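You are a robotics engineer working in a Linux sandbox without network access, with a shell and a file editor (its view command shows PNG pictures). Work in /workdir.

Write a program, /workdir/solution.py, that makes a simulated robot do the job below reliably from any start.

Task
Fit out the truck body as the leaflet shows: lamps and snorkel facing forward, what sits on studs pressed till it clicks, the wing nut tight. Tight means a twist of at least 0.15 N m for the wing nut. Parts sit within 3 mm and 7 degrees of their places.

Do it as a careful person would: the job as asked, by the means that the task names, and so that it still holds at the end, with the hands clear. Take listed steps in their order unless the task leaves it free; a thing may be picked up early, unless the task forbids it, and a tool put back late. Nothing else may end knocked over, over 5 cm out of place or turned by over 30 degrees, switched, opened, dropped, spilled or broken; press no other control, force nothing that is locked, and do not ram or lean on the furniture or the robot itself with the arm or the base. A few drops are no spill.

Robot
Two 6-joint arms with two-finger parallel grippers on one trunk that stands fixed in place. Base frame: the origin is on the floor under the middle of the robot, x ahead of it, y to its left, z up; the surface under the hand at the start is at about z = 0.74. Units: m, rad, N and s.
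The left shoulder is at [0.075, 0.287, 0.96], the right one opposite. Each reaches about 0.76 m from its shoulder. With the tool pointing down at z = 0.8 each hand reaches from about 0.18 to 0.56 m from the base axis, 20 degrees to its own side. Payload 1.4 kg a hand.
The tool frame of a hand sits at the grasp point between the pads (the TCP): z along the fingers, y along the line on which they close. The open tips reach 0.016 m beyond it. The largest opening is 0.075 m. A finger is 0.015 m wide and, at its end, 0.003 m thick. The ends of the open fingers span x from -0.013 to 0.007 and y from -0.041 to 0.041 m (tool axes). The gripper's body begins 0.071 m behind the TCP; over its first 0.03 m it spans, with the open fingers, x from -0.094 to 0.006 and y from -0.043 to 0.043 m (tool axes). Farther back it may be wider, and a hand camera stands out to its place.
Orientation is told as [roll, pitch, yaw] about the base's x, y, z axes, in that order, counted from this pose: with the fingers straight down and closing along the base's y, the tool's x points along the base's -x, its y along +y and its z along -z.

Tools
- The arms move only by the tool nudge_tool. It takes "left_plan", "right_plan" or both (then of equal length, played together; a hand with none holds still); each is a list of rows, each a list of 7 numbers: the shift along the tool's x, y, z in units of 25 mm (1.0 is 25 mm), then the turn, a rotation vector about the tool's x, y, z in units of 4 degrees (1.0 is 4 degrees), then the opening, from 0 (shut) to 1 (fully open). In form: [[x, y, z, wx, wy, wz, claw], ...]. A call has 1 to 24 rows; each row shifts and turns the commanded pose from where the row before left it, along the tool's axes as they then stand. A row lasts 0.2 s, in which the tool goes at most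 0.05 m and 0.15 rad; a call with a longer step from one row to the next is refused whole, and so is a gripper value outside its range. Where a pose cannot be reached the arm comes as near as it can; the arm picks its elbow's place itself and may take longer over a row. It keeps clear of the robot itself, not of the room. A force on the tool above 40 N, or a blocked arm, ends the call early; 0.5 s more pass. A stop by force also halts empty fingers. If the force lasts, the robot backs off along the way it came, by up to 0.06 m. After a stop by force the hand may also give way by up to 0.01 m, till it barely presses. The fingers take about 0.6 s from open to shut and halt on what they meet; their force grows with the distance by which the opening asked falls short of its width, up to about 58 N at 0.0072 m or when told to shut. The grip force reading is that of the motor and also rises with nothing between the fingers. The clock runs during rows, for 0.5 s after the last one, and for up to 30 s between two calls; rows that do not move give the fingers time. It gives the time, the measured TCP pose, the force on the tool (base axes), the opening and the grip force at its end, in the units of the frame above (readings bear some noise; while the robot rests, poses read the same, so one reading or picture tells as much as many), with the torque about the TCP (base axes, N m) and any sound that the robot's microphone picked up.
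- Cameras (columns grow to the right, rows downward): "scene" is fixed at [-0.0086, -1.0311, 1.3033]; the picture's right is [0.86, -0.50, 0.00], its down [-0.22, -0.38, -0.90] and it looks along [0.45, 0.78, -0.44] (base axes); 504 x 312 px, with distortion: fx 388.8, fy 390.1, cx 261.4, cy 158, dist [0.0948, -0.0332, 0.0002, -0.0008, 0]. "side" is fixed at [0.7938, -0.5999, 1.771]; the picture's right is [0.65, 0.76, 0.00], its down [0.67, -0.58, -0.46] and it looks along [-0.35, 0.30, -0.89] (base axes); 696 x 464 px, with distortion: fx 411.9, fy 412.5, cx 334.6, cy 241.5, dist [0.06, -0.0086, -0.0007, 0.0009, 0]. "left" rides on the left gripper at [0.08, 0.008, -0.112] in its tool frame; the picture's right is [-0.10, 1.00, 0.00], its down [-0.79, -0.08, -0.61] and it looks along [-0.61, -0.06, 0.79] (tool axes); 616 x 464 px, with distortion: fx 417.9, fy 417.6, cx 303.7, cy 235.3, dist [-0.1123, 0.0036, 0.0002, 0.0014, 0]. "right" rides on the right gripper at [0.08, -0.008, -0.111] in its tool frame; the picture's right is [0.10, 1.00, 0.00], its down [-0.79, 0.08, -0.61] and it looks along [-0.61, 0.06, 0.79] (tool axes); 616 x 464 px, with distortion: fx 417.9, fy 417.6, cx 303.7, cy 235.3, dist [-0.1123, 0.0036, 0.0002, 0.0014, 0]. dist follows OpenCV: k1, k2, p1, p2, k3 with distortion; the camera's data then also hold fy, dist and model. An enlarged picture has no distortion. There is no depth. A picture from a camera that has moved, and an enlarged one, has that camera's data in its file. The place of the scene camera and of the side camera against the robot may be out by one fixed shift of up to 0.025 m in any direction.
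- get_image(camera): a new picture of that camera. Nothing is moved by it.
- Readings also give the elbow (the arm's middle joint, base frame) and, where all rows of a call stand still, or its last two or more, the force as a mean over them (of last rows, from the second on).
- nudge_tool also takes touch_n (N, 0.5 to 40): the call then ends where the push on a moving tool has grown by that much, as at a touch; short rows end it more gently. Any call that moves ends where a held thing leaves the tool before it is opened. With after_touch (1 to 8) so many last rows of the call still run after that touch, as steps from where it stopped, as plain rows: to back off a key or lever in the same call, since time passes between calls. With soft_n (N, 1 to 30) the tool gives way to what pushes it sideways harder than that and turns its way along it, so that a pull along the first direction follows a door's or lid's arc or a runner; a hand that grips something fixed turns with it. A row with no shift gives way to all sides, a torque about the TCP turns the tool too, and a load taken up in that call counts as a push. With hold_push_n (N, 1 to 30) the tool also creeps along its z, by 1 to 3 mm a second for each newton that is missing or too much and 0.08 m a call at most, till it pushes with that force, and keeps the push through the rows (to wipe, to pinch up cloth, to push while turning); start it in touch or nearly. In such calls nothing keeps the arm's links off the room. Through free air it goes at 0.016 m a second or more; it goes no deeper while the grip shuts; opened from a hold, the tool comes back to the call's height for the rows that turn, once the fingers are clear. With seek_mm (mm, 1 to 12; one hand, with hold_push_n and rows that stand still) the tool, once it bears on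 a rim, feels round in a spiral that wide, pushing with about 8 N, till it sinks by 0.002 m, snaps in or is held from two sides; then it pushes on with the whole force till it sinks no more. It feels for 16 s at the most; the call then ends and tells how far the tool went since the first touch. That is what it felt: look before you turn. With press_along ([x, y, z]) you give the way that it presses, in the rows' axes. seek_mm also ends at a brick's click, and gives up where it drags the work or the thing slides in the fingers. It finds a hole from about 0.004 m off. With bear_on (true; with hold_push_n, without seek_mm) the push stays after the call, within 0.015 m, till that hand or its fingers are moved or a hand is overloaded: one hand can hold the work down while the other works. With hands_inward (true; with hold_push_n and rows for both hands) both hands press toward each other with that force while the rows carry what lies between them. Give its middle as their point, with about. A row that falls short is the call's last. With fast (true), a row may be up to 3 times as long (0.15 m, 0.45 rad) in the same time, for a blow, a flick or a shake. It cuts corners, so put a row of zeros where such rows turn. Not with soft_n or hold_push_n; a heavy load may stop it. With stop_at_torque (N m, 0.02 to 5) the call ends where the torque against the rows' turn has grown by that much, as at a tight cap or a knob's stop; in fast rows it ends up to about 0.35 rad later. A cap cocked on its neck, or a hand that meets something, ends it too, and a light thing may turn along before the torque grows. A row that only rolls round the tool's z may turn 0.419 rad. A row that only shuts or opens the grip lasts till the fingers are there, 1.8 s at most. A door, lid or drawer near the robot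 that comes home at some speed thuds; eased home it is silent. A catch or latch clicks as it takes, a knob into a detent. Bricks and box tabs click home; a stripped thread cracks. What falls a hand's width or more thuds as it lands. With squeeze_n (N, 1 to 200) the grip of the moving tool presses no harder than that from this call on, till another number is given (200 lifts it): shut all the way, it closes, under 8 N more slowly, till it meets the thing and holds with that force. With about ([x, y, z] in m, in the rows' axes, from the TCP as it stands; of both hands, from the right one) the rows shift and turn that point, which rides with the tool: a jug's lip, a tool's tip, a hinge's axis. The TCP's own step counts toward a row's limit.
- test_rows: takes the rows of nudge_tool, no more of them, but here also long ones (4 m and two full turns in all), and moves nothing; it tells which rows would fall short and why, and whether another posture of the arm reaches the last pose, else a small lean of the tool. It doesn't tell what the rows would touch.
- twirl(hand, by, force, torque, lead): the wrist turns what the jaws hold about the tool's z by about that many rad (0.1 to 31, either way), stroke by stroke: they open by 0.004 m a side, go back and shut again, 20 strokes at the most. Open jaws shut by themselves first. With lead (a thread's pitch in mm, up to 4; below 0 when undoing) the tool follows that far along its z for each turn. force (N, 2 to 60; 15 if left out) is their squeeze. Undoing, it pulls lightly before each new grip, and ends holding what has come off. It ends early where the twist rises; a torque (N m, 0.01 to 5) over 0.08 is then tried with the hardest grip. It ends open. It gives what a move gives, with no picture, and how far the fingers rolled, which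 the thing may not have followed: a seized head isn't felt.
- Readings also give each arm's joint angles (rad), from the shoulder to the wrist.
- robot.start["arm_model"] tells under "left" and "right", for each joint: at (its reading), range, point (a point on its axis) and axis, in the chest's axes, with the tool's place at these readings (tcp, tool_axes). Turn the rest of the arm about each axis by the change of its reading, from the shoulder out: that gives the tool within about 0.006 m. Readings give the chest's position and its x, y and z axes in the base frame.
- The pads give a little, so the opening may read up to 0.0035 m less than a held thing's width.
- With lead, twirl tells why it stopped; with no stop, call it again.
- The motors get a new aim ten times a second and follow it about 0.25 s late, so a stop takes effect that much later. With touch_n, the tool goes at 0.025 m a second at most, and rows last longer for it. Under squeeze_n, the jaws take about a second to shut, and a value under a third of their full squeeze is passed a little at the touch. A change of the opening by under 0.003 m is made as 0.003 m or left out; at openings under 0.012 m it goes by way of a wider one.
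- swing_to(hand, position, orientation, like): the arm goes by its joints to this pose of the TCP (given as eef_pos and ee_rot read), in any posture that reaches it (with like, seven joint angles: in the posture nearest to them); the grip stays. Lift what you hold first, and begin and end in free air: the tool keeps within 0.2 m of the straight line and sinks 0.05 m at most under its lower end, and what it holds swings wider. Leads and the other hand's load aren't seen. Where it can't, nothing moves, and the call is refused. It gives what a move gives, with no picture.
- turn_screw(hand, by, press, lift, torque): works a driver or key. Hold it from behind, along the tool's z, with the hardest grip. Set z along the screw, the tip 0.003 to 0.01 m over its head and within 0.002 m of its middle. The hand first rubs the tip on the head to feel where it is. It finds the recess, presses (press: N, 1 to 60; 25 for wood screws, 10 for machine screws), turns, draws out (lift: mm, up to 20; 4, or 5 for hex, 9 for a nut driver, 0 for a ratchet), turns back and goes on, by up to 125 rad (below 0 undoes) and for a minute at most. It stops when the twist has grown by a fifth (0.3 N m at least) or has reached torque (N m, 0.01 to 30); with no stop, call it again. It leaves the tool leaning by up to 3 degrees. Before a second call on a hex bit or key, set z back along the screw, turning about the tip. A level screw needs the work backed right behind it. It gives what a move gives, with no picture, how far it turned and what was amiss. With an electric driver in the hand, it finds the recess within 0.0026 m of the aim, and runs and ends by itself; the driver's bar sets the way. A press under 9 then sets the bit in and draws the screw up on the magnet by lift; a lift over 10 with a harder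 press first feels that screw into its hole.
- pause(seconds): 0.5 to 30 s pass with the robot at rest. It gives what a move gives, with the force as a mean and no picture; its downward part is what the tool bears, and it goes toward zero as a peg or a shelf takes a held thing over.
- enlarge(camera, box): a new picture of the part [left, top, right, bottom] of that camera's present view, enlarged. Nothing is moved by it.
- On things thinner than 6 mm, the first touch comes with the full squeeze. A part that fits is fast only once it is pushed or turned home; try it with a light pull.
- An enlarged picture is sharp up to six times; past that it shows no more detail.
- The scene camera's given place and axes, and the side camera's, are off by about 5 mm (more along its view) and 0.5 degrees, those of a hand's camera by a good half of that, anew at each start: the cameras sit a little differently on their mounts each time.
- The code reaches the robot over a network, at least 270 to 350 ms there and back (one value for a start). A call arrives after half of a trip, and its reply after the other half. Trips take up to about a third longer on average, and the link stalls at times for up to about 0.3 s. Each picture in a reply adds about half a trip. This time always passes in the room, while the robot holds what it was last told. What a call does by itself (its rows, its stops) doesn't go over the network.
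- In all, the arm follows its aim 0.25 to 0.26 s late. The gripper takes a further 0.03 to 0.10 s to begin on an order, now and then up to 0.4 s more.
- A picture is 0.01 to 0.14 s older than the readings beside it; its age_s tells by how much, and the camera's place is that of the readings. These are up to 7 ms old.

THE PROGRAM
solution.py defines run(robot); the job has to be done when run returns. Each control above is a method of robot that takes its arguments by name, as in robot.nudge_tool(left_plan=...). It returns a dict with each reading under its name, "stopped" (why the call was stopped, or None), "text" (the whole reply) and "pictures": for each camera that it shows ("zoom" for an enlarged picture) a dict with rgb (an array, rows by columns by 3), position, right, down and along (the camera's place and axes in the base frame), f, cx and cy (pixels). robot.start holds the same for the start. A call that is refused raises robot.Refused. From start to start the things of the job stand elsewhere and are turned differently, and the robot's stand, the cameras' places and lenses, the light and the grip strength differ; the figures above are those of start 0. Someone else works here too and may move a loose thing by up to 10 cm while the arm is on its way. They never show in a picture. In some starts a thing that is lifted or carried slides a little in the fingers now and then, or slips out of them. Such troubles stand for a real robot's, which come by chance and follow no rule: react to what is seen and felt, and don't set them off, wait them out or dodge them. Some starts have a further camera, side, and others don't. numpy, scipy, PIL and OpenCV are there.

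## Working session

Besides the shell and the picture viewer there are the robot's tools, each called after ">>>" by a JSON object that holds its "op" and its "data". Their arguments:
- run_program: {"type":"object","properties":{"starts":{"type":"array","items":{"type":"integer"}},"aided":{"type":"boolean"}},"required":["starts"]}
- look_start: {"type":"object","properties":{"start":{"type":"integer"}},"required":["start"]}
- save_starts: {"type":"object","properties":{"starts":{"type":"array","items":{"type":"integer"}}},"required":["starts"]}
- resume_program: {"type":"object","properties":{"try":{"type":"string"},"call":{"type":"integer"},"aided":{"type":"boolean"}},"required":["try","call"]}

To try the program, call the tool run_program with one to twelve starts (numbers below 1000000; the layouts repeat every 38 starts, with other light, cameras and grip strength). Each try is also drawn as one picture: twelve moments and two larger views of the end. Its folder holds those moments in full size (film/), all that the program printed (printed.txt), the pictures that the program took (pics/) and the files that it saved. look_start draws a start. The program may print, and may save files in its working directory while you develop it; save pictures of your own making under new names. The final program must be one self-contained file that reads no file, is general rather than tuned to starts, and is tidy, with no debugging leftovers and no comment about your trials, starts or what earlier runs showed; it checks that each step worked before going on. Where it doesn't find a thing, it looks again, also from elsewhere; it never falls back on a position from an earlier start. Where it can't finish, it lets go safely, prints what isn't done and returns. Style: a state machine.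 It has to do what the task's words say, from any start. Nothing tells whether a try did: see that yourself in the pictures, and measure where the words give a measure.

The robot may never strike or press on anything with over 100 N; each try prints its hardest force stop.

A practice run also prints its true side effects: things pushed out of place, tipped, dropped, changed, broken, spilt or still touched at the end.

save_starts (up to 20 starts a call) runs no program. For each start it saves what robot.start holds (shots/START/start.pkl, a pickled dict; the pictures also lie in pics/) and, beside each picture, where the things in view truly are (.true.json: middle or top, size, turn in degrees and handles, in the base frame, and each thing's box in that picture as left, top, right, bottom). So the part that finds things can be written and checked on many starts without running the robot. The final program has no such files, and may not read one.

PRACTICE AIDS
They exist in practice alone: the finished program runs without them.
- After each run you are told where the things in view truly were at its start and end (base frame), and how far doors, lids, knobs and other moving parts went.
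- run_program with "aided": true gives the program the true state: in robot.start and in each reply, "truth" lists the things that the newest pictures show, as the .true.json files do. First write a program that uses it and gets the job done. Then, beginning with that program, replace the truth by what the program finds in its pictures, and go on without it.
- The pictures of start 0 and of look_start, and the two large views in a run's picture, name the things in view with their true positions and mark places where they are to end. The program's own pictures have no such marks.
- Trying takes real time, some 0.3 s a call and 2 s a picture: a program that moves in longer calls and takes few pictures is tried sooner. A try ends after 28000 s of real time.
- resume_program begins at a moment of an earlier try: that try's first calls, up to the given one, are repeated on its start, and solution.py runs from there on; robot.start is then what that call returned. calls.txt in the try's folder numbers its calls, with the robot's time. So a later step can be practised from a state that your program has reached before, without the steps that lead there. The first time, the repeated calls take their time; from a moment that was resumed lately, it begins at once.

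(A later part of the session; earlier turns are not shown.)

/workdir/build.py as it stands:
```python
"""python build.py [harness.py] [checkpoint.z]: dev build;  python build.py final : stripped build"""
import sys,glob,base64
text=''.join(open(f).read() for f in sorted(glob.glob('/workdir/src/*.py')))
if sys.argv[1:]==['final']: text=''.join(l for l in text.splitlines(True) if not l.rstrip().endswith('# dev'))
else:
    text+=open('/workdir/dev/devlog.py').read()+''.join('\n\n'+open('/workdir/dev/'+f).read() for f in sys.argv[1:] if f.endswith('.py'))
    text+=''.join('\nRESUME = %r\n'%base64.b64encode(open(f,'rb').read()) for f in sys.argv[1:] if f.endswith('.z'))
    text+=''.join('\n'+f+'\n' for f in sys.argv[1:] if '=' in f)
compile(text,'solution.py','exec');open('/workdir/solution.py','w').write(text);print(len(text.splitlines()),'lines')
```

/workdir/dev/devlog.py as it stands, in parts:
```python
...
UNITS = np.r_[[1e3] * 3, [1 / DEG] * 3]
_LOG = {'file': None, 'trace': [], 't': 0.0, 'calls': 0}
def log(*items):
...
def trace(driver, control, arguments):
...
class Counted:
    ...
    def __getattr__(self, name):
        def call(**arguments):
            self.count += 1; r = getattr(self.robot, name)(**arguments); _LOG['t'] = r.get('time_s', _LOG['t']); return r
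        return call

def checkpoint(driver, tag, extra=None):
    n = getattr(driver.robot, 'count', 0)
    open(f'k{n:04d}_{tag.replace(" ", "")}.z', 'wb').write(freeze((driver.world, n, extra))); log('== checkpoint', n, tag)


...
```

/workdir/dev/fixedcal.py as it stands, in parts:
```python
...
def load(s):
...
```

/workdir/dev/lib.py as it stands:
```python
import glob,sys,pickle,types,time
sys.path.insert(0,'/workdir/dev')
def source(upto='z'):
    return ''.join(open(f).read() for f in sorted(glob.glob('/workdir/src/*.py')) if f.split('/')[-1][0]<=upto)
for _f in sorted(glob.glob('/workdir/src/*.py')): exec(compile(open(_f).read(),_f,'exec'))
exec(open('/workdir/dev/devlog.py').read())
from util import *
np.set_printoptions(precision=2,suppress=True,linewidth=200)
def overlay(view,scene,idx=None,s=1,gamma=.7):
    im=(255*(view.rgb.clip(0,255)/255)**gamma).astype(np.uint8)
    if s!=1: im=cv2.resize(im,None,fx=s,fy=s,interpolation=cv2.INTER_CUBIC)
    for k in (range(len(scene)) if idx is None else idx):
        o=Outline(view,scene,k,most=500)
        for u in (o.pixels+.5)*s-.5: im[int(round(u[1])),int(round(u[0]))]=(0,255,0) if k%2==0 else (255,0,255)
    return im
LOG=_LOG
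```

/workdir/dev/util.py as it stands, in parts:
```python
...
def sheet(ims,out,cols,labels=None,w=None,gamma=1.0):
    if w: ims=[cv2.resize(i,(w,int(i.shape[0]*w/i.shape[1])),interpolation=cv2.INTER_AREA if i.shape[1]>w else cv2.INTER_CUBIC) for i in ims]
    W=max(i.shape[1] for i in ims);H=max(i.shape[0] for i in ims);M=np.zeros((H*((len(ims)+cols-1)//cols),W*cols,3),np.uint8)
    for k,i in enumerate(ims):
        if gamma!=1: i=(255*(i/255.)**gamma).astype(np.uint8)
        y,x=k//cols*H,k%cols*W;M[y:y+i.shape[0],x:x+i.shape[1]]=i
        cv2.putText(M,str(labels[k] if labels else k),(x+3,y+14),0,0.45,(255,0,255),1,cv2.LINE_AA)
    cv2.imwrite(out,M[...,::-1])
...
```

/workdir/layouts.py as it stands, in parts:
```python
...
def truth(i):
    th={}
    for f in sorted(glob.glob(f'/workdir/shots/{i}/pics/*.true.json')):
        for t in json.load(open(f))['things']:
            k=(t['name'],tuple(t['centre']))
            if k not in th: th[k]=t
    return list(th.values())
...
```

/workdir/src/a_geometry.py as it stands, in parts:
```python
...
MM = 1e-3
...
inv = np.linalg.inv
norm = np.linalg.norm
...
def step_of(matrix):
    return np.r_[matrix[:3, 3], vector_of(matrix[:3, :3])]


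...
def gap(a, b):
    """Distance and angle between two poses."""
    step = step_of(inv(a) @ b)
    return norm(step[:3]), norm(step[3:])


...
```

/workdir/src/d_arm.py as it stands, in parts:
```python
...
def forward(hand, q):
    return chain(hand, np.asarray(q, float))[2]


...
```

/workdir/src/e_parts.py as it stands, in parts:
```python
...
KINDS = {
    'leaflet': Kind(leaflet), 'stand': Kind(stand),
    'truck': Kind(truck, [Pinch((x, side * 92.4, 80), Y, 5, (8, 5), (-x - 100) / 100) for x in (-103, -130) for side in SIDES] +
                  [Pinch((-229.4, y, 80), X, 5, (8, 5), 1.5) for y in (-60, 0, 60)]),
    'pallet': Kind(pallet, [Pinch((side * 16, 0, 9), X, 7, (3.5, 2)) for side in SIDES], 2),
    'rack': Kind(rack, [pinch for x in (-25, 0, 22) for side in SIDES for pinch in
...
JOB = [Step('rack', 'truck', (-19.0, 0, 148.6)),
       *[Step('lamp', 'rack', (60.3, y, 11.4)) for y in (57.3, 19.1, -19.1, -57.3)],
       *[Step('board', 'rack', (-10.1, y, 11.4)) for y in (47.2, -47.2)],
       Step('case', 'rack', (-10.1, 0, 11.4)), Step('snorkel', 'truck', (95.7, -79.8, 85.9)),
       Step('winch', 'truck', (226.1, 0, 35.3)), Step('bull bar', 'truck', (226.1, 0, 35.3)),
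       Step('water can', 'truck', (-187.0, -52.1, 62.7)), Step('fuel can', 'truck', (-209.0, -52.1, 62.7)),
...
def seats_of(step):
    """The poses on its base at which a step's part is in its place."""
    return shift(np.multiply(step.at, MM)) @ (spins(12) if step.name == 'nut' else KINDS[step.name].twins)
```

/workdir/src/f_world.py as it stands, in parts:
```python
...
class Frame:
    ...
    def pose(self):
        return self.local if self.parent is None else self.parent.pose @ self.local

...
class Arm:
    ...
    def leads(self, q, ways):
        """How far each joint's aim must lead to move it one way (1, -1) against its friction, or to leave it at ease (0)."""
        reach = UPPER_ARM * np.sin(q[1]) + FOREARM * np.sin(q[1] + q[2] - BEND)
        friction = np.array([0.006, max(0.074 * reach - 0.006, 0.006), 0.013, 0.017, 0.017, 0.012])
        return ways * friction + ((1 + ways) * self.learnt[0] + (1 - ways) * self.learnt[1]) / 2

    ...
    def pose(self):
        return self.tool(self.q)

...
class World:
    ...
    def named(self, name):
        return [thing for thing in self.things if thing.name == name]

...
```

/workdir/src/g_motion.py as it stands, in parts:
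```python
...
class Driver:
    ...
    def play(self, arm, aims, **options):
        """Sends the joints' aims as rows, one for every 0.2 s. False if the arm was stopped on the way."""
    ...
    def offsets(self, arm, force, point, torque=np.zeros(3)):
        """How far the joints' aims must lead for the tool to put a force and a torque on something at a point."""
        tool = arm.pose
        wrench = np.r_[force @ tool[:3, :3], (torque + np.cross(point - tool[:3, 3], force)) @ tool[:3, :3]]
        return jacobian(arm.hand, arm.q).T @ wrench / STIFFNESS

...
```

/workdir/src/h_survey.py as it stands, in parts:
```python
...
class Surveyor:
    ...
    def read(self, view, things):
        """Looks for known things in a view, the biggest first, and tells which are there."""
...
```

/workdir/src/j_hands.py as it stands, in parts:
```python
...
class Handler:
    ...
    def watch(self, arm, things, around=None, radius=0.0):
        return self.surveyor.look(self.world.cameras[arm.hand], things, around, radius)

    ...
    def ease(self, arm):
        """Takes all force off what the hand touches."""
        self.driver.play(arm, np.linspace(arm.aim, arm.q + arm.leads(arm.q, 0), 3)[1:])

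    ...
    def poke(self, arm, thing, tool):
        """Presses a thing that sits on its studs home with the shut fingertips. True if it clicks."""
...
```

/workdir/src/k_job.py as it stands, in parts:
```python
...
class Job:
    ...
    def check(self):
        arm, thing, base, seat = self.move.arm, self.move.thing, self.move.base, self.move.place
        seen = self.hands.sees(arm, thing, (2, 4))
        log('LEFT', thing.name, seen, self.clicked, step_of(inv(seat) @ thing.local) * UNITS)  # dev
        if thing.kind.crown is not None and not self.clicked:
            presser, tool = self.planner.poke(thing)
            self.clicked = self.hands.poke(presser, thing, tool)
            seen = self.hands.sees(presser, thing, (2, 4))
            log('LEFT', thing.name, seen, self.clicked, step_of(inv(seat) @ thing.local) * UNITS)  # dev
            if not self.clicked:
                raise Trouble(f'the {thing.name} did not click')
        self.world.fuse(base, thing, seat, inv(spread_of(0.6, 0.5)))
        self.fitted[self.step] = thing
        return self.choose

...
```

View /workdir/tmp/a.png

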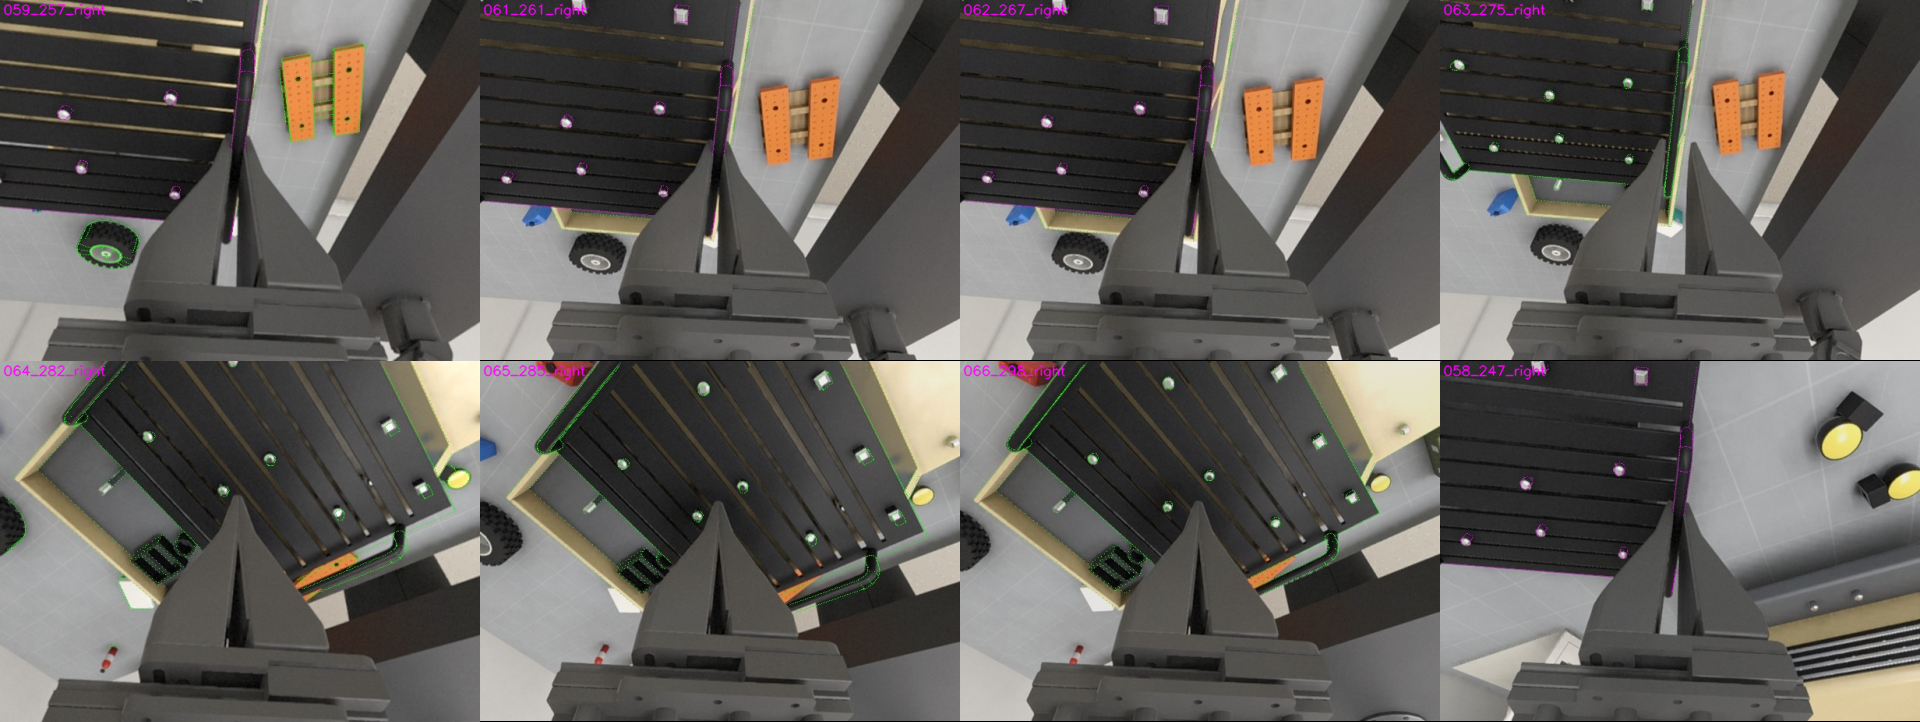

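```bash
cd /workdir; python -c "
import json
d=json.load(open('shots/19/pics/000_side.true.json')) if __import__('os').path.exists('shots/19/pics/000_side.true.json') else json.load(open('shots/19/pics/000_scene.true.json'))
print(json.dumps(d)[:900])"; cat layouts.py | head -30; sed -n '92,104p' runs/032_start19/calls.txt | cut -c1-150; sed -n '58,64p' runs/032_start19/calls.txt | cut -c1-150; ls runs/032_start19/j*
```

```text
{"time_s": 0.0, "things": [{"name": "truck body", "centre": [0.415, -0.045, 0.818], "size": [0.486, 0.19, 0.156], "yaw": -91.0, "tilt": 0, "foot_top_z": [0.74, 0.896], "box": [238, 166, 395, 299]}, {"name": "fuel can", "centre": [0.226, 0.231, 0.763], "size": [0.016, 0.034, 0.046], "yaw": 135.0, "tilt": 0, "foot_top_z": [0.74, 0.786], "box": [204, 216, 211, 233]}, {"name": "water can", "centre": [0.38, 0.421, 0.763], "size": [0.016, 0.034, 0.046], "yaw": -165.0, "tilt": 0, "foot_top_z": [0.74, 0.786], "box": [198, 160, 210, 175]}, {"name": "model extinguisher", "centre": [0.278, -0.101, 0.763], "size": [0.014, 0.014, 0.047], "yaw": 120.0, "tilt": 0, "foot_top_z": [0.74, 0.787]}, {"name": "spare tyre", "centre": [0.538, 0.336, 0.757], "size": [0.094, 0.094, 0.034], "yaw": -104.0, "tilt": 0, "foot_top_z": [0.74, 0.774], "box": [242, 142, 270, 168]}, {"name": "roof rack", "centre": [0.47, -
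import json,glob,numpy as np,pickle,cv2
def truth(i):
    th={}
    for f in sorted(glob.glob(f'/workdir/shots/{i}/pics/*.true.json')):
        for t in json.load(open(f))['things']:
            k=(t['name'],tuple(t['centre']))
            if k not in th: th[k]=t
    return list(th.values())
if __name__=='__main__':
    S=200;W,H=270,180
    M=np.full((H*7,W*6,3),255,np.uint8)
    col={'truck body':(100,180,210),'fuel can':(0,0,200),'water can':(200,0,0),'model extinguisher':(200,0,200),'spare tyre':(0,0,0),'roof rack':(60,60,60),'spot lamp':(0,190,190),'recovery board':(0,120,255),'cargo case':(0,130,0),'snorkel':(0,0,0),'winch':(0,0,255),'bull bar':(150,150,150)}
    for i in range(38):
        ox,oy=i%6*W,i//6*H
        P=lambda p:(int(ox+W/2-p[1]*S),int(oy+H-5-p[0]*S))
        cv2.rectangle(M,(ox,oy),(ox+W,oy+H),(0,0,0),1)
        cv2.putText(M,str(i),(ox+3,oy+15),0,0.5,(0,0,0),1)
        for y in(.3,-.3): cv2.circle(M,P((.06,y)),4,(0,0,0),-1)
        for t in truth(i):
            c=np.array(t['centre'][:2]);a=np.radians(t['yaw']);s=t['size']
            sx,sy=(s[0],s[1]) if t['tilt']<45 else (s[2],s[1])
            u=np.array([np.cos(a),np.sin(a)]);v=np.array([-u[1],u[0]])
            pts=np.array([P(c+u*sx/2*p+v*sy/2*q) for p,q in((1,1),(1,-1),(-1,-1),(-1,1))])
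            cv2.polylines(M,[pts],True,col[t['name']],1,cv2.LINE_AA)
            if t['name'] in('truck body','roof rack'): cv2.line(M,P(c),P(c+u*sx/2),col[t['name']],1)
    cv2.imwrite('tmp/a.png',M)
    import collections
    d=collections.defaultdict(list)
    for i in range(38):
        for t in truth(i): d[t['name']].append(t['centre']+[t['yaw'],t['tilt']]+t['size'])
92 268.9 s nudge_tool
93 269.2 s get_image
94 272.2 s nudge_tool
95 272.6 s enlarge
96 274.8 s nudge_tool
97 277.1 s nudge_tool
98 279.1 s nudge_tool
99 281.0 s nudge_tool
100 282.6 s nudge_tool
101 283.9 s nudge_tool
102 286.1 s nudge_tool
103 286.4 s enlarge
104 289.0 s nudge_tool
58 199.5 s enlarge
59 206.2 s nudge_tool
60 211.9 s nudge_tool
61 213.3 s nudge_tool
62 213.7 s get_image
63 214.3 s enlarge
64 216.9 s nudge_tool
runs/032_start19/j0058_0.z
runs/032_start19/j0103_0.z
runs/032_start19/j0142_0.z
runs/032_start19/j0181_0.z
runs/032_start19/j0217_1.z
runs/032_start19/j0220_1.z
runs/032_start19/j0221_1.z
runs/032_start19/j0222_1.z
runs/032_start19/j0260_1.z
runs/032_start19/j0295_1.z
runs/032_start19/j0336_1.z
runs/032_start19/j0375_1.z
runs/032_start19/j0406_1.z
runs/032_start19/j0437_1.z
```

```bash
cd /workdir; export OMP_NUM_THREADS=1
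python - <<'E'
def sub(f,a,b,n=1):
    s=open(f).read(); assert s.count(a)>=1,(f,a); open(f,'w').write(s.replace(a,b) if n==0 else s.replace(a,b,n))
sub('dev/devlog.py',"_LOG['t'] = r.get('time_s', _LOG['t']); return r","_LOG['t'] = r.get('time_s', _LOG['t']); _LOG['truth'] = r.get('truth', _LOG.get('truth')); return r")
sub('dev/devlog.py','def checkpoint(','''TRUE = {'truck': 'truck body', 'rack': 'roof rack', 'lamp': 'spot lamp', 'board': 'recovery board', 'case': 'cargo case', 'cooler': 'cool box',
        'extinguisher': 'model extinguisher', 'tyre': 'spare tyre', 'nut': 'wing nut'}


def truly(thing):
    """The true middle less the believed one (mm), and what else the truth tells."""
    t = _LOG.get('truth') or []
    t = [e for e in (t['things'] if isinstance(t, dict) else t) if e['name'] == TRUE.get(thing.name, thing.name) and 'centre' in e]
    if not t: return 'TRUE -'
    e = min(t, key=lambda e: norm(thing.middle - e['centre']))
    return f"TRUE {((e['centre'] - thing.middle) / MM).round(1).tolist()} c {e['centre']} yaw {e['yaw']} tilt {e['tilt']} z {e['foot_top_z']}"


def checkpoint(''')
sub('src/k_job.py',"step_of(inv(seat) @ thing.local) * UNITS)  # dev","step_of(inv(seat) @ thing.local) * UNITS, truly(thing))  # dev",0)
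E
cat > dev/e20.py <<'E'
def hook(job):
    W,H,D=job.world,job.hands,job.driver
    rack,truck=W.named('rack')[0],W.named('truck')[0];arm=W.arms['right']
    def show(tag):
        H.watch(arm,W.things);log('SHOW',tag,step_of(inv(seats_of(JOB[0])[0])@rack.local)*UNITS,truly(rack),truly(truck))
    show('start')
    k=KINDS['rack']
    for crown in ((42,0,11.4),(-42,0,11.4),(10,28,11.4),(10,-28,11.4)):
        k.crown=crown;k.__dict__.pop('pokes',None)
        a,tool=job.planner.poke(rack);c=H.poke(a,rack,tool);arm=a;show((crown,c))
        if c: break
    raise SystemExit
E
python build.py e20.py runs/032_start19/j0103_0.z
```

```text
2636 lines
```

>>> {"op": "resume_program", "data": {"try": "032_start19", "call": 103, "aided": true}}

```text
start 19: the program ran to its end; ended at 414 s after 60 calls; force stops 0; side effects: none; picture: runs/033_start19/film.png
truly, at the start (base frame, m): truck body middle [0.415, -0.045, 0.818], turned -91.0 degrees; fuel can middle [0.226, 0.231, 0.763], turned 135.0 degrees; water can middle [0.38, 0.421, 0.763], turned -165.0 degrees; model extinguisher middle [0.278, -0.101, 0.763], turned 120.0 degrees; spare tyre middle [0.538, 0.336, 0.757], turned -104.0 degrees; roof rack middle [0.47, -0.429, 0.756], turned 125.0 degrees; spot lamp middle [0.216, -0.197, 0.747], turned -153.0 degrees; spot lamp middle [0.219, -0.094, 0.747], turned -69.0 degrees; spot lamp middle [0.242, -0.297, 0.747], turned 118.0 degrees; spot lamp middle [0.264, -0.209, 0.747], turned -89.0 degrees; recovery board middle [0.209, 0.122, 0.756], turned -81.0 degrees; recovery board middle [0.258, 0.129, 0.756], turned -81.0 degrees; cargo case middle [0.241, -0.016, 0.754], turned 119.0 degrees; snorkel middle [0.254, -0.429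, 0.748], turned 150.0 degrees; winch middle [0.585, -0.227, 0.751], turned 150.0 degrees; bull bar middle [0.275, -0.552, 0.748], turned -102.0 degrees
truly, at the end (base frame, m): truck body middle [0.415, -0.045, 0.818], turned -91.0 degrees; fuel can middle [0.226, 0.231, 0.763], turned 135.0 degrees; water can middle [0.38, 0.421, 0.763], turned -165.0 degrees; model extinguisher middle [0.278, -0.101, 0.763], turned 120.0 degrees; spare tyre middle [0.538, 0.336, 0.757], turned -104.0 degrees; roof rack middle [0.415, -0.028, 0.906], turned -91.0 degrees; spot lamp middle [0.216, -0.197, 0.747], turned -153.0 degrees; spot lamp middle [0.219, -0.094, 0.747], turned -69.0 degrees; spot lamp middle [0.242, -0.297, 0.747], turned 118.0 degrees; spot lamp middle [0.264, -0.209, 0.747], turned -89.0 degrees; recovery board middle [0.209, 0.122, 0.756], turned -81.0 degrees; recovery board middle [0.258, 0.129, 0.756], turned -81.0 degrees; cargo case middle [0.241, -0.016, 0.754], turned 119.0 degrees; snorkel middle [0.254, -0.429, 0.748], turned 150.0 degrees; winch middle [0.585, -0.227, 0.751], turned 150.0 degrees; bull bar middle [0.275, -0.552, 0.748], turned -102.0 degrees
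t 413.8 cpu 12 pics 13 fitted 0 failures 1
```

```bash
cd /workdir; grep -E "SHOW|press|!!|POKE|Trace|Error" runs/033*/log.txt | cut -c1-300
```

```text
   0.0 SHOW start [1.49 -0.01 0.85 0.11 -0.76 0.44] TRUE [-5.9, -2.0, 0.4] c [0.415, -0.028, 0.906] yaw -91.0 tilt 0 z [0.89, 0.922] TRUE [-5.4, -2.6, -0.0] c [0.415, -0.045, 0.818] yaw -91.0 tilt 0 z [0.74, 0.896]
   0.0 POKE rack right lean 0.76
 303.6   press 24.00 F [-3.40 -2.30 23.80] clicks 0
 305.3   press 32.40 F [1.70 1.10 32.50] clicks 0
 310.4 SHOW ((42, 0, 11.4), False) [0.37 -0.22 -0.05 -0.28 -0.79 0.46] TRUE [-5.7, -3.2, 1.3] c [0.415, -0.028, 0.906] yaw -91.0 tilt 0 z [0.89, 0.922] TRUE [-5.3, -2.6, 0.0] c [0.415, -0.045, 0.818] yaw -91.0 tilt 0 z [0.74, 0.896]
 310.4 POKE rack left lean 10.40
 342.6   press 24.00 F [-0.60 2.60 23.80] clicks 0
 344.2   press 32.40 F [0.20 1.80 31] clicks 0
 349.4 SHOW ((-42, 0, 11.4), False) [0.37 0.14 0.06 0.11 -0.05 0.31] TRUE [-5.9, -3.0, 1.2] c [0.415, -0.028, 0.906] yaw -91.0 tilt 0 z [0.89, 0.922] TRUE [-5.3, -2.7, -0.0] c [0.415, -0.045, 0.818] yaw -91.0 tilt 0 z [0.74, 0.896]
 349.4 POKE rack right lean 10.08
 384.3   press 24.00 F [-1.50 -1.70 24] clicks 0
 386.2   !! nudge_tool stopped in row 4 (right hand): the arm was blocked (hand on something outside); the commanded pose is now the measured one ['stopped in row 4 (right hand): the arm was blocked (hand on something outside); the commanded pose is now the measured one']
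 386.2   press 32.40 F [-0.60 -0.40 6.30] clicks 0
 391.3 SHOW ((10, 28, 11.4), False) [0.89 -1.08 0.52 -0.06 -0.73 0.41] TRUE [-4.7, -2.7, 0.7] c [0.415, -0.028, 0.906] yaw -91.0 tilt 0 z [0.89, 0.922] TRUE [-5.2, -2.7, -0.1] c [0.415, -0.045, 0.818] yaw -91.0 tilt 0 z [0.74, 0.896]
 391.3 POKE rack right lean 0.73
 407.1   press 24.00 F [-2 -2 24.40] clicks 0
 408.7   press 32.40 F [0.60 -0.10 30.60] clicks 0
 413.8 SHOW ((10, -28, 11.4), False) [1.38 0.37 1.03 -0.20 -1.08 0.51] TRUE [-6.1, -2.3, 0.1] c [0.415, -0.028, 0.906] yaw -91.0 tilt 0 z [0.89, 0.922] TRUE [-5.2, -2.7, -0.1] c [0.415, -0.045, 0.818] yaw -91.0 tilt 0 z [0.74, 0.896]
```

```bash
cd /workdir; export OMP_NUM_THREADS=1; cat > dev/t12.py <<'E'
from lib import *
for d in sys.argv[1:]:
    T=pickle.load(open('/workdir/'+d+'/trace.pkl','rb'))
    for a,b in zip(T,T[1:]):
        h=a['hand'];q,aim,_,F,w=a[h]
        if F[2]>27:
            print(round(a['t'],1),h,aim-q,'F',F,'d',(forward(h,aim)-forward(h,q))[:3,3]*1e3,'ang',round(gap(forward(h,aim),forward(h,q))[1],2),'next',b[h][3],(b[h][1]-b[h][0]).round(2))
E
cd dev; python t12.py runs/032_start19 runs/032_start2 runs/033_start19; cd ..; grep -E "press|snap|click" runs/029*/log.txt | head -30 | cut -c1-220
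```

```text
345.6 right [-0.    0.17  0.11  0.09 -0.14  0.02] F [-0.2 -0.1 30.7] d [-68.47 -37.13 -95.51] ang 0.4 next [-1.  -1.7  2.9] [-0.    0.02  0.01 -0.01 -0.   -0.  ]
411.7 right [-0.    0.17  0.11  0.09 -0.14  0.02] F [ 0.  -1.4 30.5] d [-69.22 -37.53 -95.74] ang 0.4 next [-3.2 -2.6  3.9] [-0.    0.02  0.01 -0.01 -0.   -0.  ]
1260.8 right [-0.01  0.16  0.14 -0.    0.08  0.02] F [-3.2 -2.6 27.1] d [ -38.17  -44.85 -105.5 ] ang 0.32 next [-8.5 -6.  -2.6] [-0.01 -0.01  0.06 -0.04 -0.01  0.02]
293.9 right [ 0.    0.17  0.11  0.08 -0.15  0.02] F [-1.2 -1.8 31. ] d [-70.35 -32.43 -90.48] ang 0.4 next [-0.4 -0.9  3.3] [ 0.    0.02  0.   -0.01  0.   -0.  ]
358.3 right [ 0.    0.17  0.12  0.08 -0.15  0.02] F [ 0.5  1.3 32.2] d [-71.39 -33.74 -91.74] ang 0.4 next [-3.6 -3.2  2.7] [ 0.    0.02  0.01 -0.01 -0.   -0.  ]
305.3 right [ 0.    0.16  0.1  -0.01 -0.14 -0.  ] F [ 1.7  1.1 32.5] d [-49.6  -10.99 -87.45] ang 0.29 next [-1.3 -1.5  6.3] [-0.    0.02  0.01 -0.01 -0.   -0.  ]
344.2 left [-0.    0.17  0.11  0.08 -0.16  0.02] F [ 0.2  1.8 31. ] d [-46.12  59.01 -96.71] ang 0.39 next [-0.3  1.6  6.3] [ 0.    0.02  0.01 -0.01 -0.   -0.  ]
408.7 right [ 0.    0.16  0.09 -0.02 -0.14 -0.  ] F [ 0.6 -0.1 30.6] d [-43.12 -11.29 -85.2 ] ang 0.27 next [-2.1 -2.2  2.8] [ 0.    0.02  0.01 -0.01 -0.    0.  ]
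 385.8   !! nudge_tool None ['heard: snap']
```

```bash
cd /workdir; ls -t tmp | head -60; ls runs; ls runs/001*/pics | head -30; cat dev/e13.py
```

```text
a.png
t.py
log.txt
lay.png
l2.py
b_shapes_v0.py
c.png
b.png
003_start0
004_start5
005_start0
006_start0
007_start1
007_start13
007_start21
008_start0
009_start0
010_start0
010_start7
011_start2
012_start0
012_start5
013_start0
014_start0
015_start0
016_start0
016_start6
017_start1
017_start14
017_start26
017_start34
018_start14
019_start14
020_start14
021_start14
022_start14
023_start14
024_start14
025_start14
026_start14
027_start14
028_start14
029_start14
030_start14
031_start14
032_start19
032_start2
033_start19
def run(robot):
    W, D, S, extra = begin(robot); H = Handler(S); rng = np.random.default_rng(0)
    def go():
        seat, hand = extra; arm = W.arms[hand]; thing = arm.held; base = W.named('truck')[0]
        rel = lambda: step_of(inv(base.pose @ seat) @ thing.pose)
        state = lambda tag: log('  ' + tag, rel() * UNITS, 'F', arm.force, arm.width / MM)
        D.glide(arm, H.goal(arm, base, seat, 0.03)); H.watch(arm, W.things); H.study(arm, thing, base, False)
        for k in range(6):
            offset = base.pose[:3, :3] @ (0.0008, 0.0002, 0) + rng.normal(0, 0.0007, 3) * (1, 1, 0) * (k > 1)
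            H.hover(arm, base, seat, offset)
            H.land(arm, H.pegs(thing).mean(0), rel()[2] - thing.kind.entry * MM); state('landed')
            if rel()[2] < 0.0028: break
            D.glide(arm, shift(0.008 * Z) @ arm.pose, free=False); state('lifted')
        q0 = arm.q; point = H.pegs(thing).mean(0); unitf = D.offsets(arm, -Z, point); log('unit', unitf / MM)
        f0 = 4
        for f in (6, 8, 10, 12, 14, 16, 18, 20, 23, 26):
            ok = D.play(arm, [q0 + g * unitf for g in (f, f, f)]); state(f'push {f}')
            if 'click' in D.reply['text'] or not ok: log(D.reply['text']); break
        D.play(arm, np.linspace(arm.aim, arm.q, 4)); state('eased')
        H.release(arm, base); H.study(arm, thing, base, True); state('left')
        checkpoint(D, 'coolerdone')
    guarded(go, W)ls: cannot access 'runs/001*/pics': No such file or directory
```

```bash
cd /workdir; grep -E "push|landed|eased|left|!!" runs/029*/log.txt | cut -c1-160 | tail -18; python - <<'E'
import sys;sys.path.insert(0,'/workdir')
from layouts import truth
seen={}
for i in (0,19,2):
    for t in truth(i): seen.setdefault(t['name'],(t['size'],t['tilt'],t['foot_top_z']))
for k,v in seen.items(): print(k,v)
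E
ls runs/003_start0/pics | head -50 | tr '\n' ' '; ls runs/004_start5/pics | wc -l
```

```text
 371.2    -> v008_371_left.jpg
 374.3   landed [2.09 0.44 0.53 0.69 -0.67 -0.19] F [-0.90 -0.10 5.70] 50.00
 375.7   push 6 [2.17 0.34 0.27 0.62 -0.67 -0.30] F [0.53 -1.07 6.60] 50.00
 377.1   push 8 [2.35 0.41 -0.77 0.55 -0.57 -0.16] F [4.50 -5.17 9.75] 50.00
 378.6   push 10 [2.46 0.45 -1.04 0.53 -0.59 -0.25] F [3.51 -4.06 10.87] 50.00
 380.0   push 12 [3.67 1.40 -2.26 0.67 -0.78 -0.28] F [-1.55 0.95 10.52] 50.00
 381.6   push 14 [3.75 1.37 -2.61 0.67 -0.82 -0.31] F [0.11 -0.62 12.10] 50.00
 383.0   push 16 [4.28 1.84 -3.09 0.78 -0.94 -0.29] F [0.63 -0.94 14.59] 50.00
 384.4   push 18 [4.60 2.10 -3.64 0.84 -1.02 -0.31] F [-2.60 2.07 15.13] 50.00
 385.8   !! nudge_tool None ['heard: snap']
 385.8   push 20 [5.78 2.50 -6.32 0.84 -1.22 -0.34] F [1.28 -2.53 18.92] 50.00
 387.3   push 23 [6.15 3.39 -7.35 0.95 -1.37 -0.39] F [0.03 -1.11 21.08] 50.20
 388.7   push 26 [6.47 3.62 -8.34 1.00 -1.47 -0.47] F [0.29 -1.58 23.71] 50.20
 390.9   eased [1.30 0.41 -0.33 0.15 -0.24 -0.52] F [3.10 -2.50 3.40] 50.20
 395.0    see left truck wide 0.69 452.01 0.87 [-0.07 0.27 -0.14 -0.11 0.10 0.00]
 395.0    see left cooler wide 0.80 249.54 1.67 [-0.18 -0.75 1.37 -0.14 0.18 0.12]
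 395.0    -> v009_395_left.jpg
 395.0   left [1.18 -0.15 0.91 -0.02 -0.04 -0.40] F [-0.30 0.40 0.40] 58.10
truck body ([0.486, 0.19, 0.156], 0, [0.74, 0.896])
fuel can ([0.016, 0.034, 0.046], 0, [0.74, 0.786])
water can ([0.016, 0.034, 0.046], 0, [0.74, 0.786])
model extinguisher ([0.014, 0.014, 0.047], 0, [0.74, 0.787])
spare tyre ([0.094, 0.094, 0.034], 0, [0.74, 0.774])
roof rack ([0.137, 0.16, 0.032], 0, [0.74, 0.772])
spot lamp ([0.014, 0.02, 0.029], 90, [0.74, 0.754])
recovery board ([0.1, 0.028, 0.008], 0, [0.752, 0.76])
cargo case ([0.057, 0.035, 0.028], 0, [0.74, 0.768])
snorkel ([0.02, 0.018, 0.071], 93, [0.737, 0.759])
winch ([0.022, 0.046, 0.027], 93, [0.739, 0.762])
bull bar ([0.022, 0.138, 0.076], 96, [0.733, 0.763])
000_left.json 000_left.png 000_right.json 000_right.png 000_scene.json 000_scene.png 000_side.json 000_side.png 001_zoom.json 001_zoom.png 002_zoom.json 002_zoom.png 003_zoom.json 003_zoom.png 004_zoom.json 004_zoom.png 005_zoom.json 005_zoom.png 006_zoom.json 006_zoom.png 007_zoom.json 007_zoom.png 008_zoom.json 008_zoom.png 009_zoom.json 009_zoom.png 010_zoom.json 010_zoom.png 011_zoom.json 011_zoom.png 013_zoom.json 013_zoom.png 28
```

View /workdir/tmp/b.png

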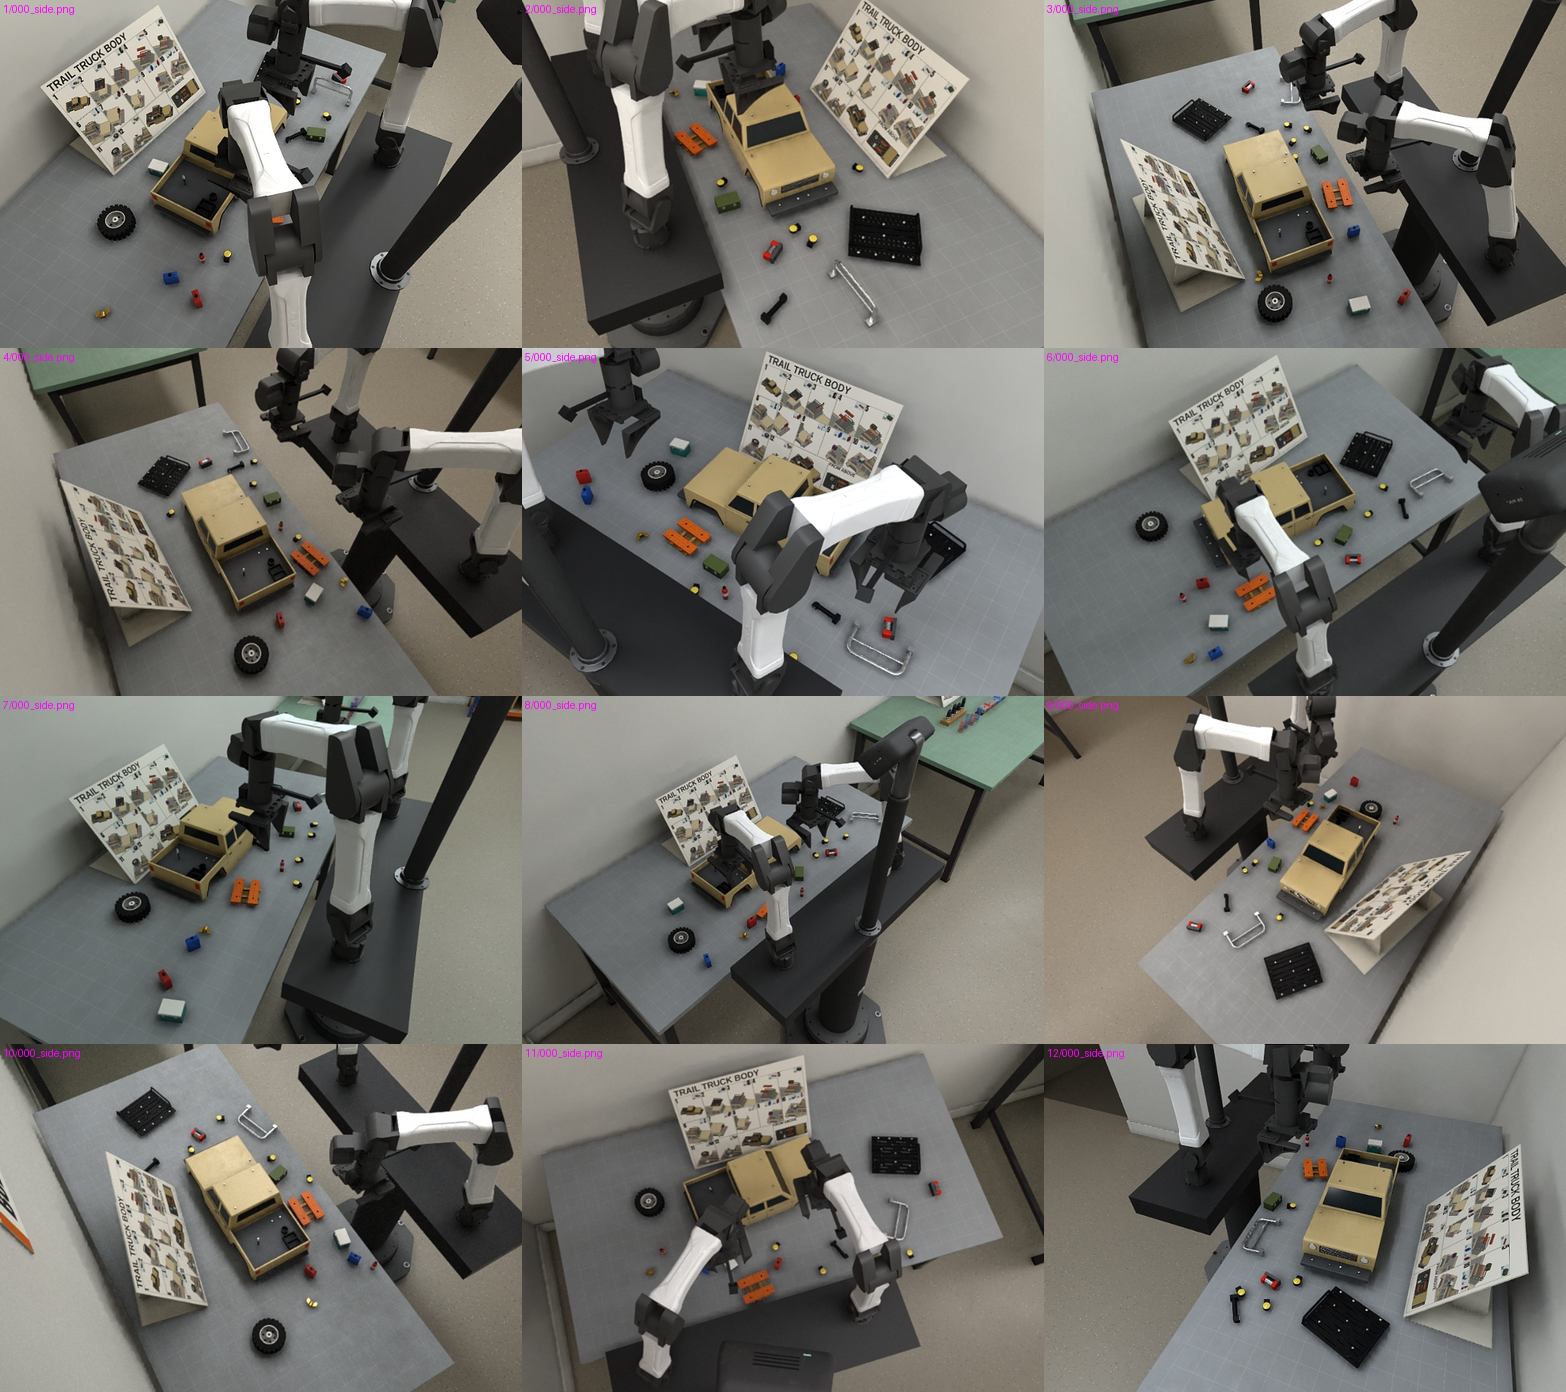

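```bash
cd /workdir; rm -f tmp/a.png; python - <<'E'
import sys,glob,cv2;sys.path.insert(0,'dev')
from util import *
fs=sorted(glob.glob('runs/004_start5/pics/*zoom.png'))[:8]
sheet([cv2.imread(f)[...,::-1] for f in fs],'/workdir/tmp/a.png',4,[f[-12:] for f in fs],w=480)
E
```

```text
(no output)
```

View /workdir/tmp/a.png

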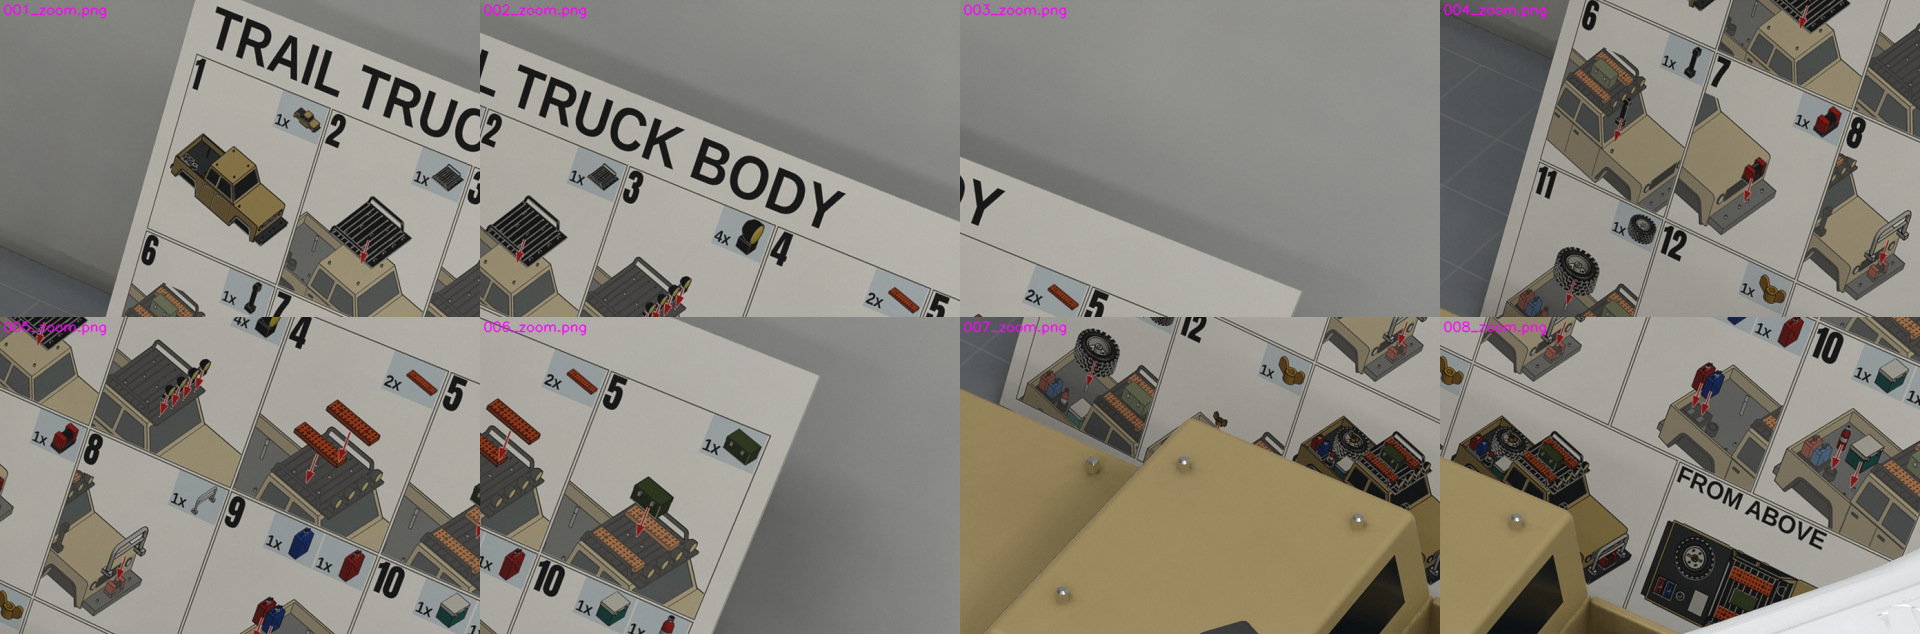

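```bash
cd /workdir; export OMP_NUM_THREADS=1
cat > dev/e20.py <<'E'
def hook(job):
    W,H,D=job.world,job.hands,job.driver
    rack,truck=W.named('rack')[0],W.named('truck')[0];arm=W.arms['right']
    def show(tag):
        H.watch(arm,W.things);log('SHOW',tag,step_of(inv(seats_of(JOB[0])[0])@rack.local)*UNITS,truly(rack),truly(truck))
    def press(arm,point):
        rest, each = arm.q + arm.leads(arm.q, np.eye(6)[1]), D.offsets(arm, -Z, point);p0=arm.pose[:3,3];c=D.clicks
        for f in (6,10,14,18,22,26,30,33,35,37,39,41):
            ok=D.play(arm,[(arm.aim+rest+f*each)/2]+[rest+f*each]*2)
            log('  push',f,arm.force,(arm.pose[:3,3]-p0)/MM,norm((forward(arm.hand,arm.aim)-arm.read)[:3,3])/MM)
            if not ok or D.clicks>c: break
        D.play(arm,np.linspace(arm.aim,rest,6)[1:]);H.ease(arm);return D.clicks>c
    H.press=press
    k=KINDS['rack']
    for crown in ((0,0,11.4),(5,-15,11.4),(42,-48,11.4),(-35,-50,11.4)):
        k.crown=crown;k.__dict__.pop('pokes',None)
        a,tool=job.planner.poke(rack);c=H.poke(a,rack,tool);arm=a;show((crown,c))
        if c: break
    raise SystemExit
E
python build.py e20.py runs/032_start19/j0103_0.z
```

```text
2643 lines
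```

>>> {"op": "resume_program", "data": {"try": "032_start19", "call": 103, "aided": true}}

```text
start 19: the program ran to its end; ended at 453 s after 90 calls; force stops 0; side effects: none; picture: runs/034_start19/film.png
truly, at the start (base frame, m): truck body middle [0.415, -0.045, 0.818], turned -91.0 degrees; fuel can middle [0.226, 0.231, 0.763], turned 135.0 degrees; water can middle [0.38, 0.421, 0.763], turned -165.0 degrees; model extinguisher middle [0.278, -0.101, 0.763], turned 120.0 degrees; spare tyre middle [0.538, 0.336, 0.757], turned -104.0 degrees; roof rack middle [0.47, -0.429, 0.756], turned 125.0 degrees; spot lamp middle [0.216, -0.197, 0.747], turned -153.0 degrees; spot lamp middle [0.219, -0.094, 0.747], turned -69.0 degrees; spot lamp middle [0.242, -0.297, 0.747], turned 118.0 degrees; spot lamp middle [0.264, -0.209, 0.747], turned -89.0 degrees; recovery board middle [0.209, 0.122, 0.756], turned -81.0 degrees; recovery board middle [0.258, 0.129, 0.756], turned -81.0 degrees; cargo case middle [0.241, -0.016, 0.754], turned 119.0 degrees; snorkel middle [0.254, -0.429, 0.748], turned 150.0 degrees; winch middle [0.585, -0.227, 0.751], turned 150.0 degrees; bull bar middle [0.275, -0.552, 0.748], turned -102.0 degrees
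truly, at the end (base frame, m): truck body middle [0.415, -0.045, 0.818], turned -91.0 degrees; fuel can middle [0.226, 0.231, 0.763], turned 135.0 degrees; water can middle [0.38, 0.421, 0.763], turned -165.0 degrees; model extinguisher middle [0.278, -0.101, 0.763], turned 120.0 degrees; spare tyre middle [0.538, 0.336, 0.757], turned -104.0 degrees; roof rack middle [0.415, -0.027, 0.906], turned -91.0 degrees; spot lamp middle [0.216, -0.197, 0.747], turned -153.0 degrees; spot lamp middle [0.219, -0.094, 0.747], turned -69.0 degrees; spot lamp middle [0.242, -0.297, 0.747], turned 118.0 degrees; spot lamp middle [0.264, -0.209, 0.747], turned -89.0 degrees; recovery board middle [0.209, 0.122, 0.756], turned -81.0 degrees; recovery board middle [0.258, 0.129, 0.756], turned -81.0 degrees; cargo case middle [0.241, -0.016, 0.754], turned 119.0 degrees; snorkel middle [0.254, -0.429, 0.748], turned 150.0 degrees; winch middle [0.585, -0.227, 0.751], turned 150.0 degrees; bull bar middle [0.275, -0.552, 0.748], turned -102.0 degrees
t 452.8 cpu 10 pics 12 fitted 0 failures 1
```

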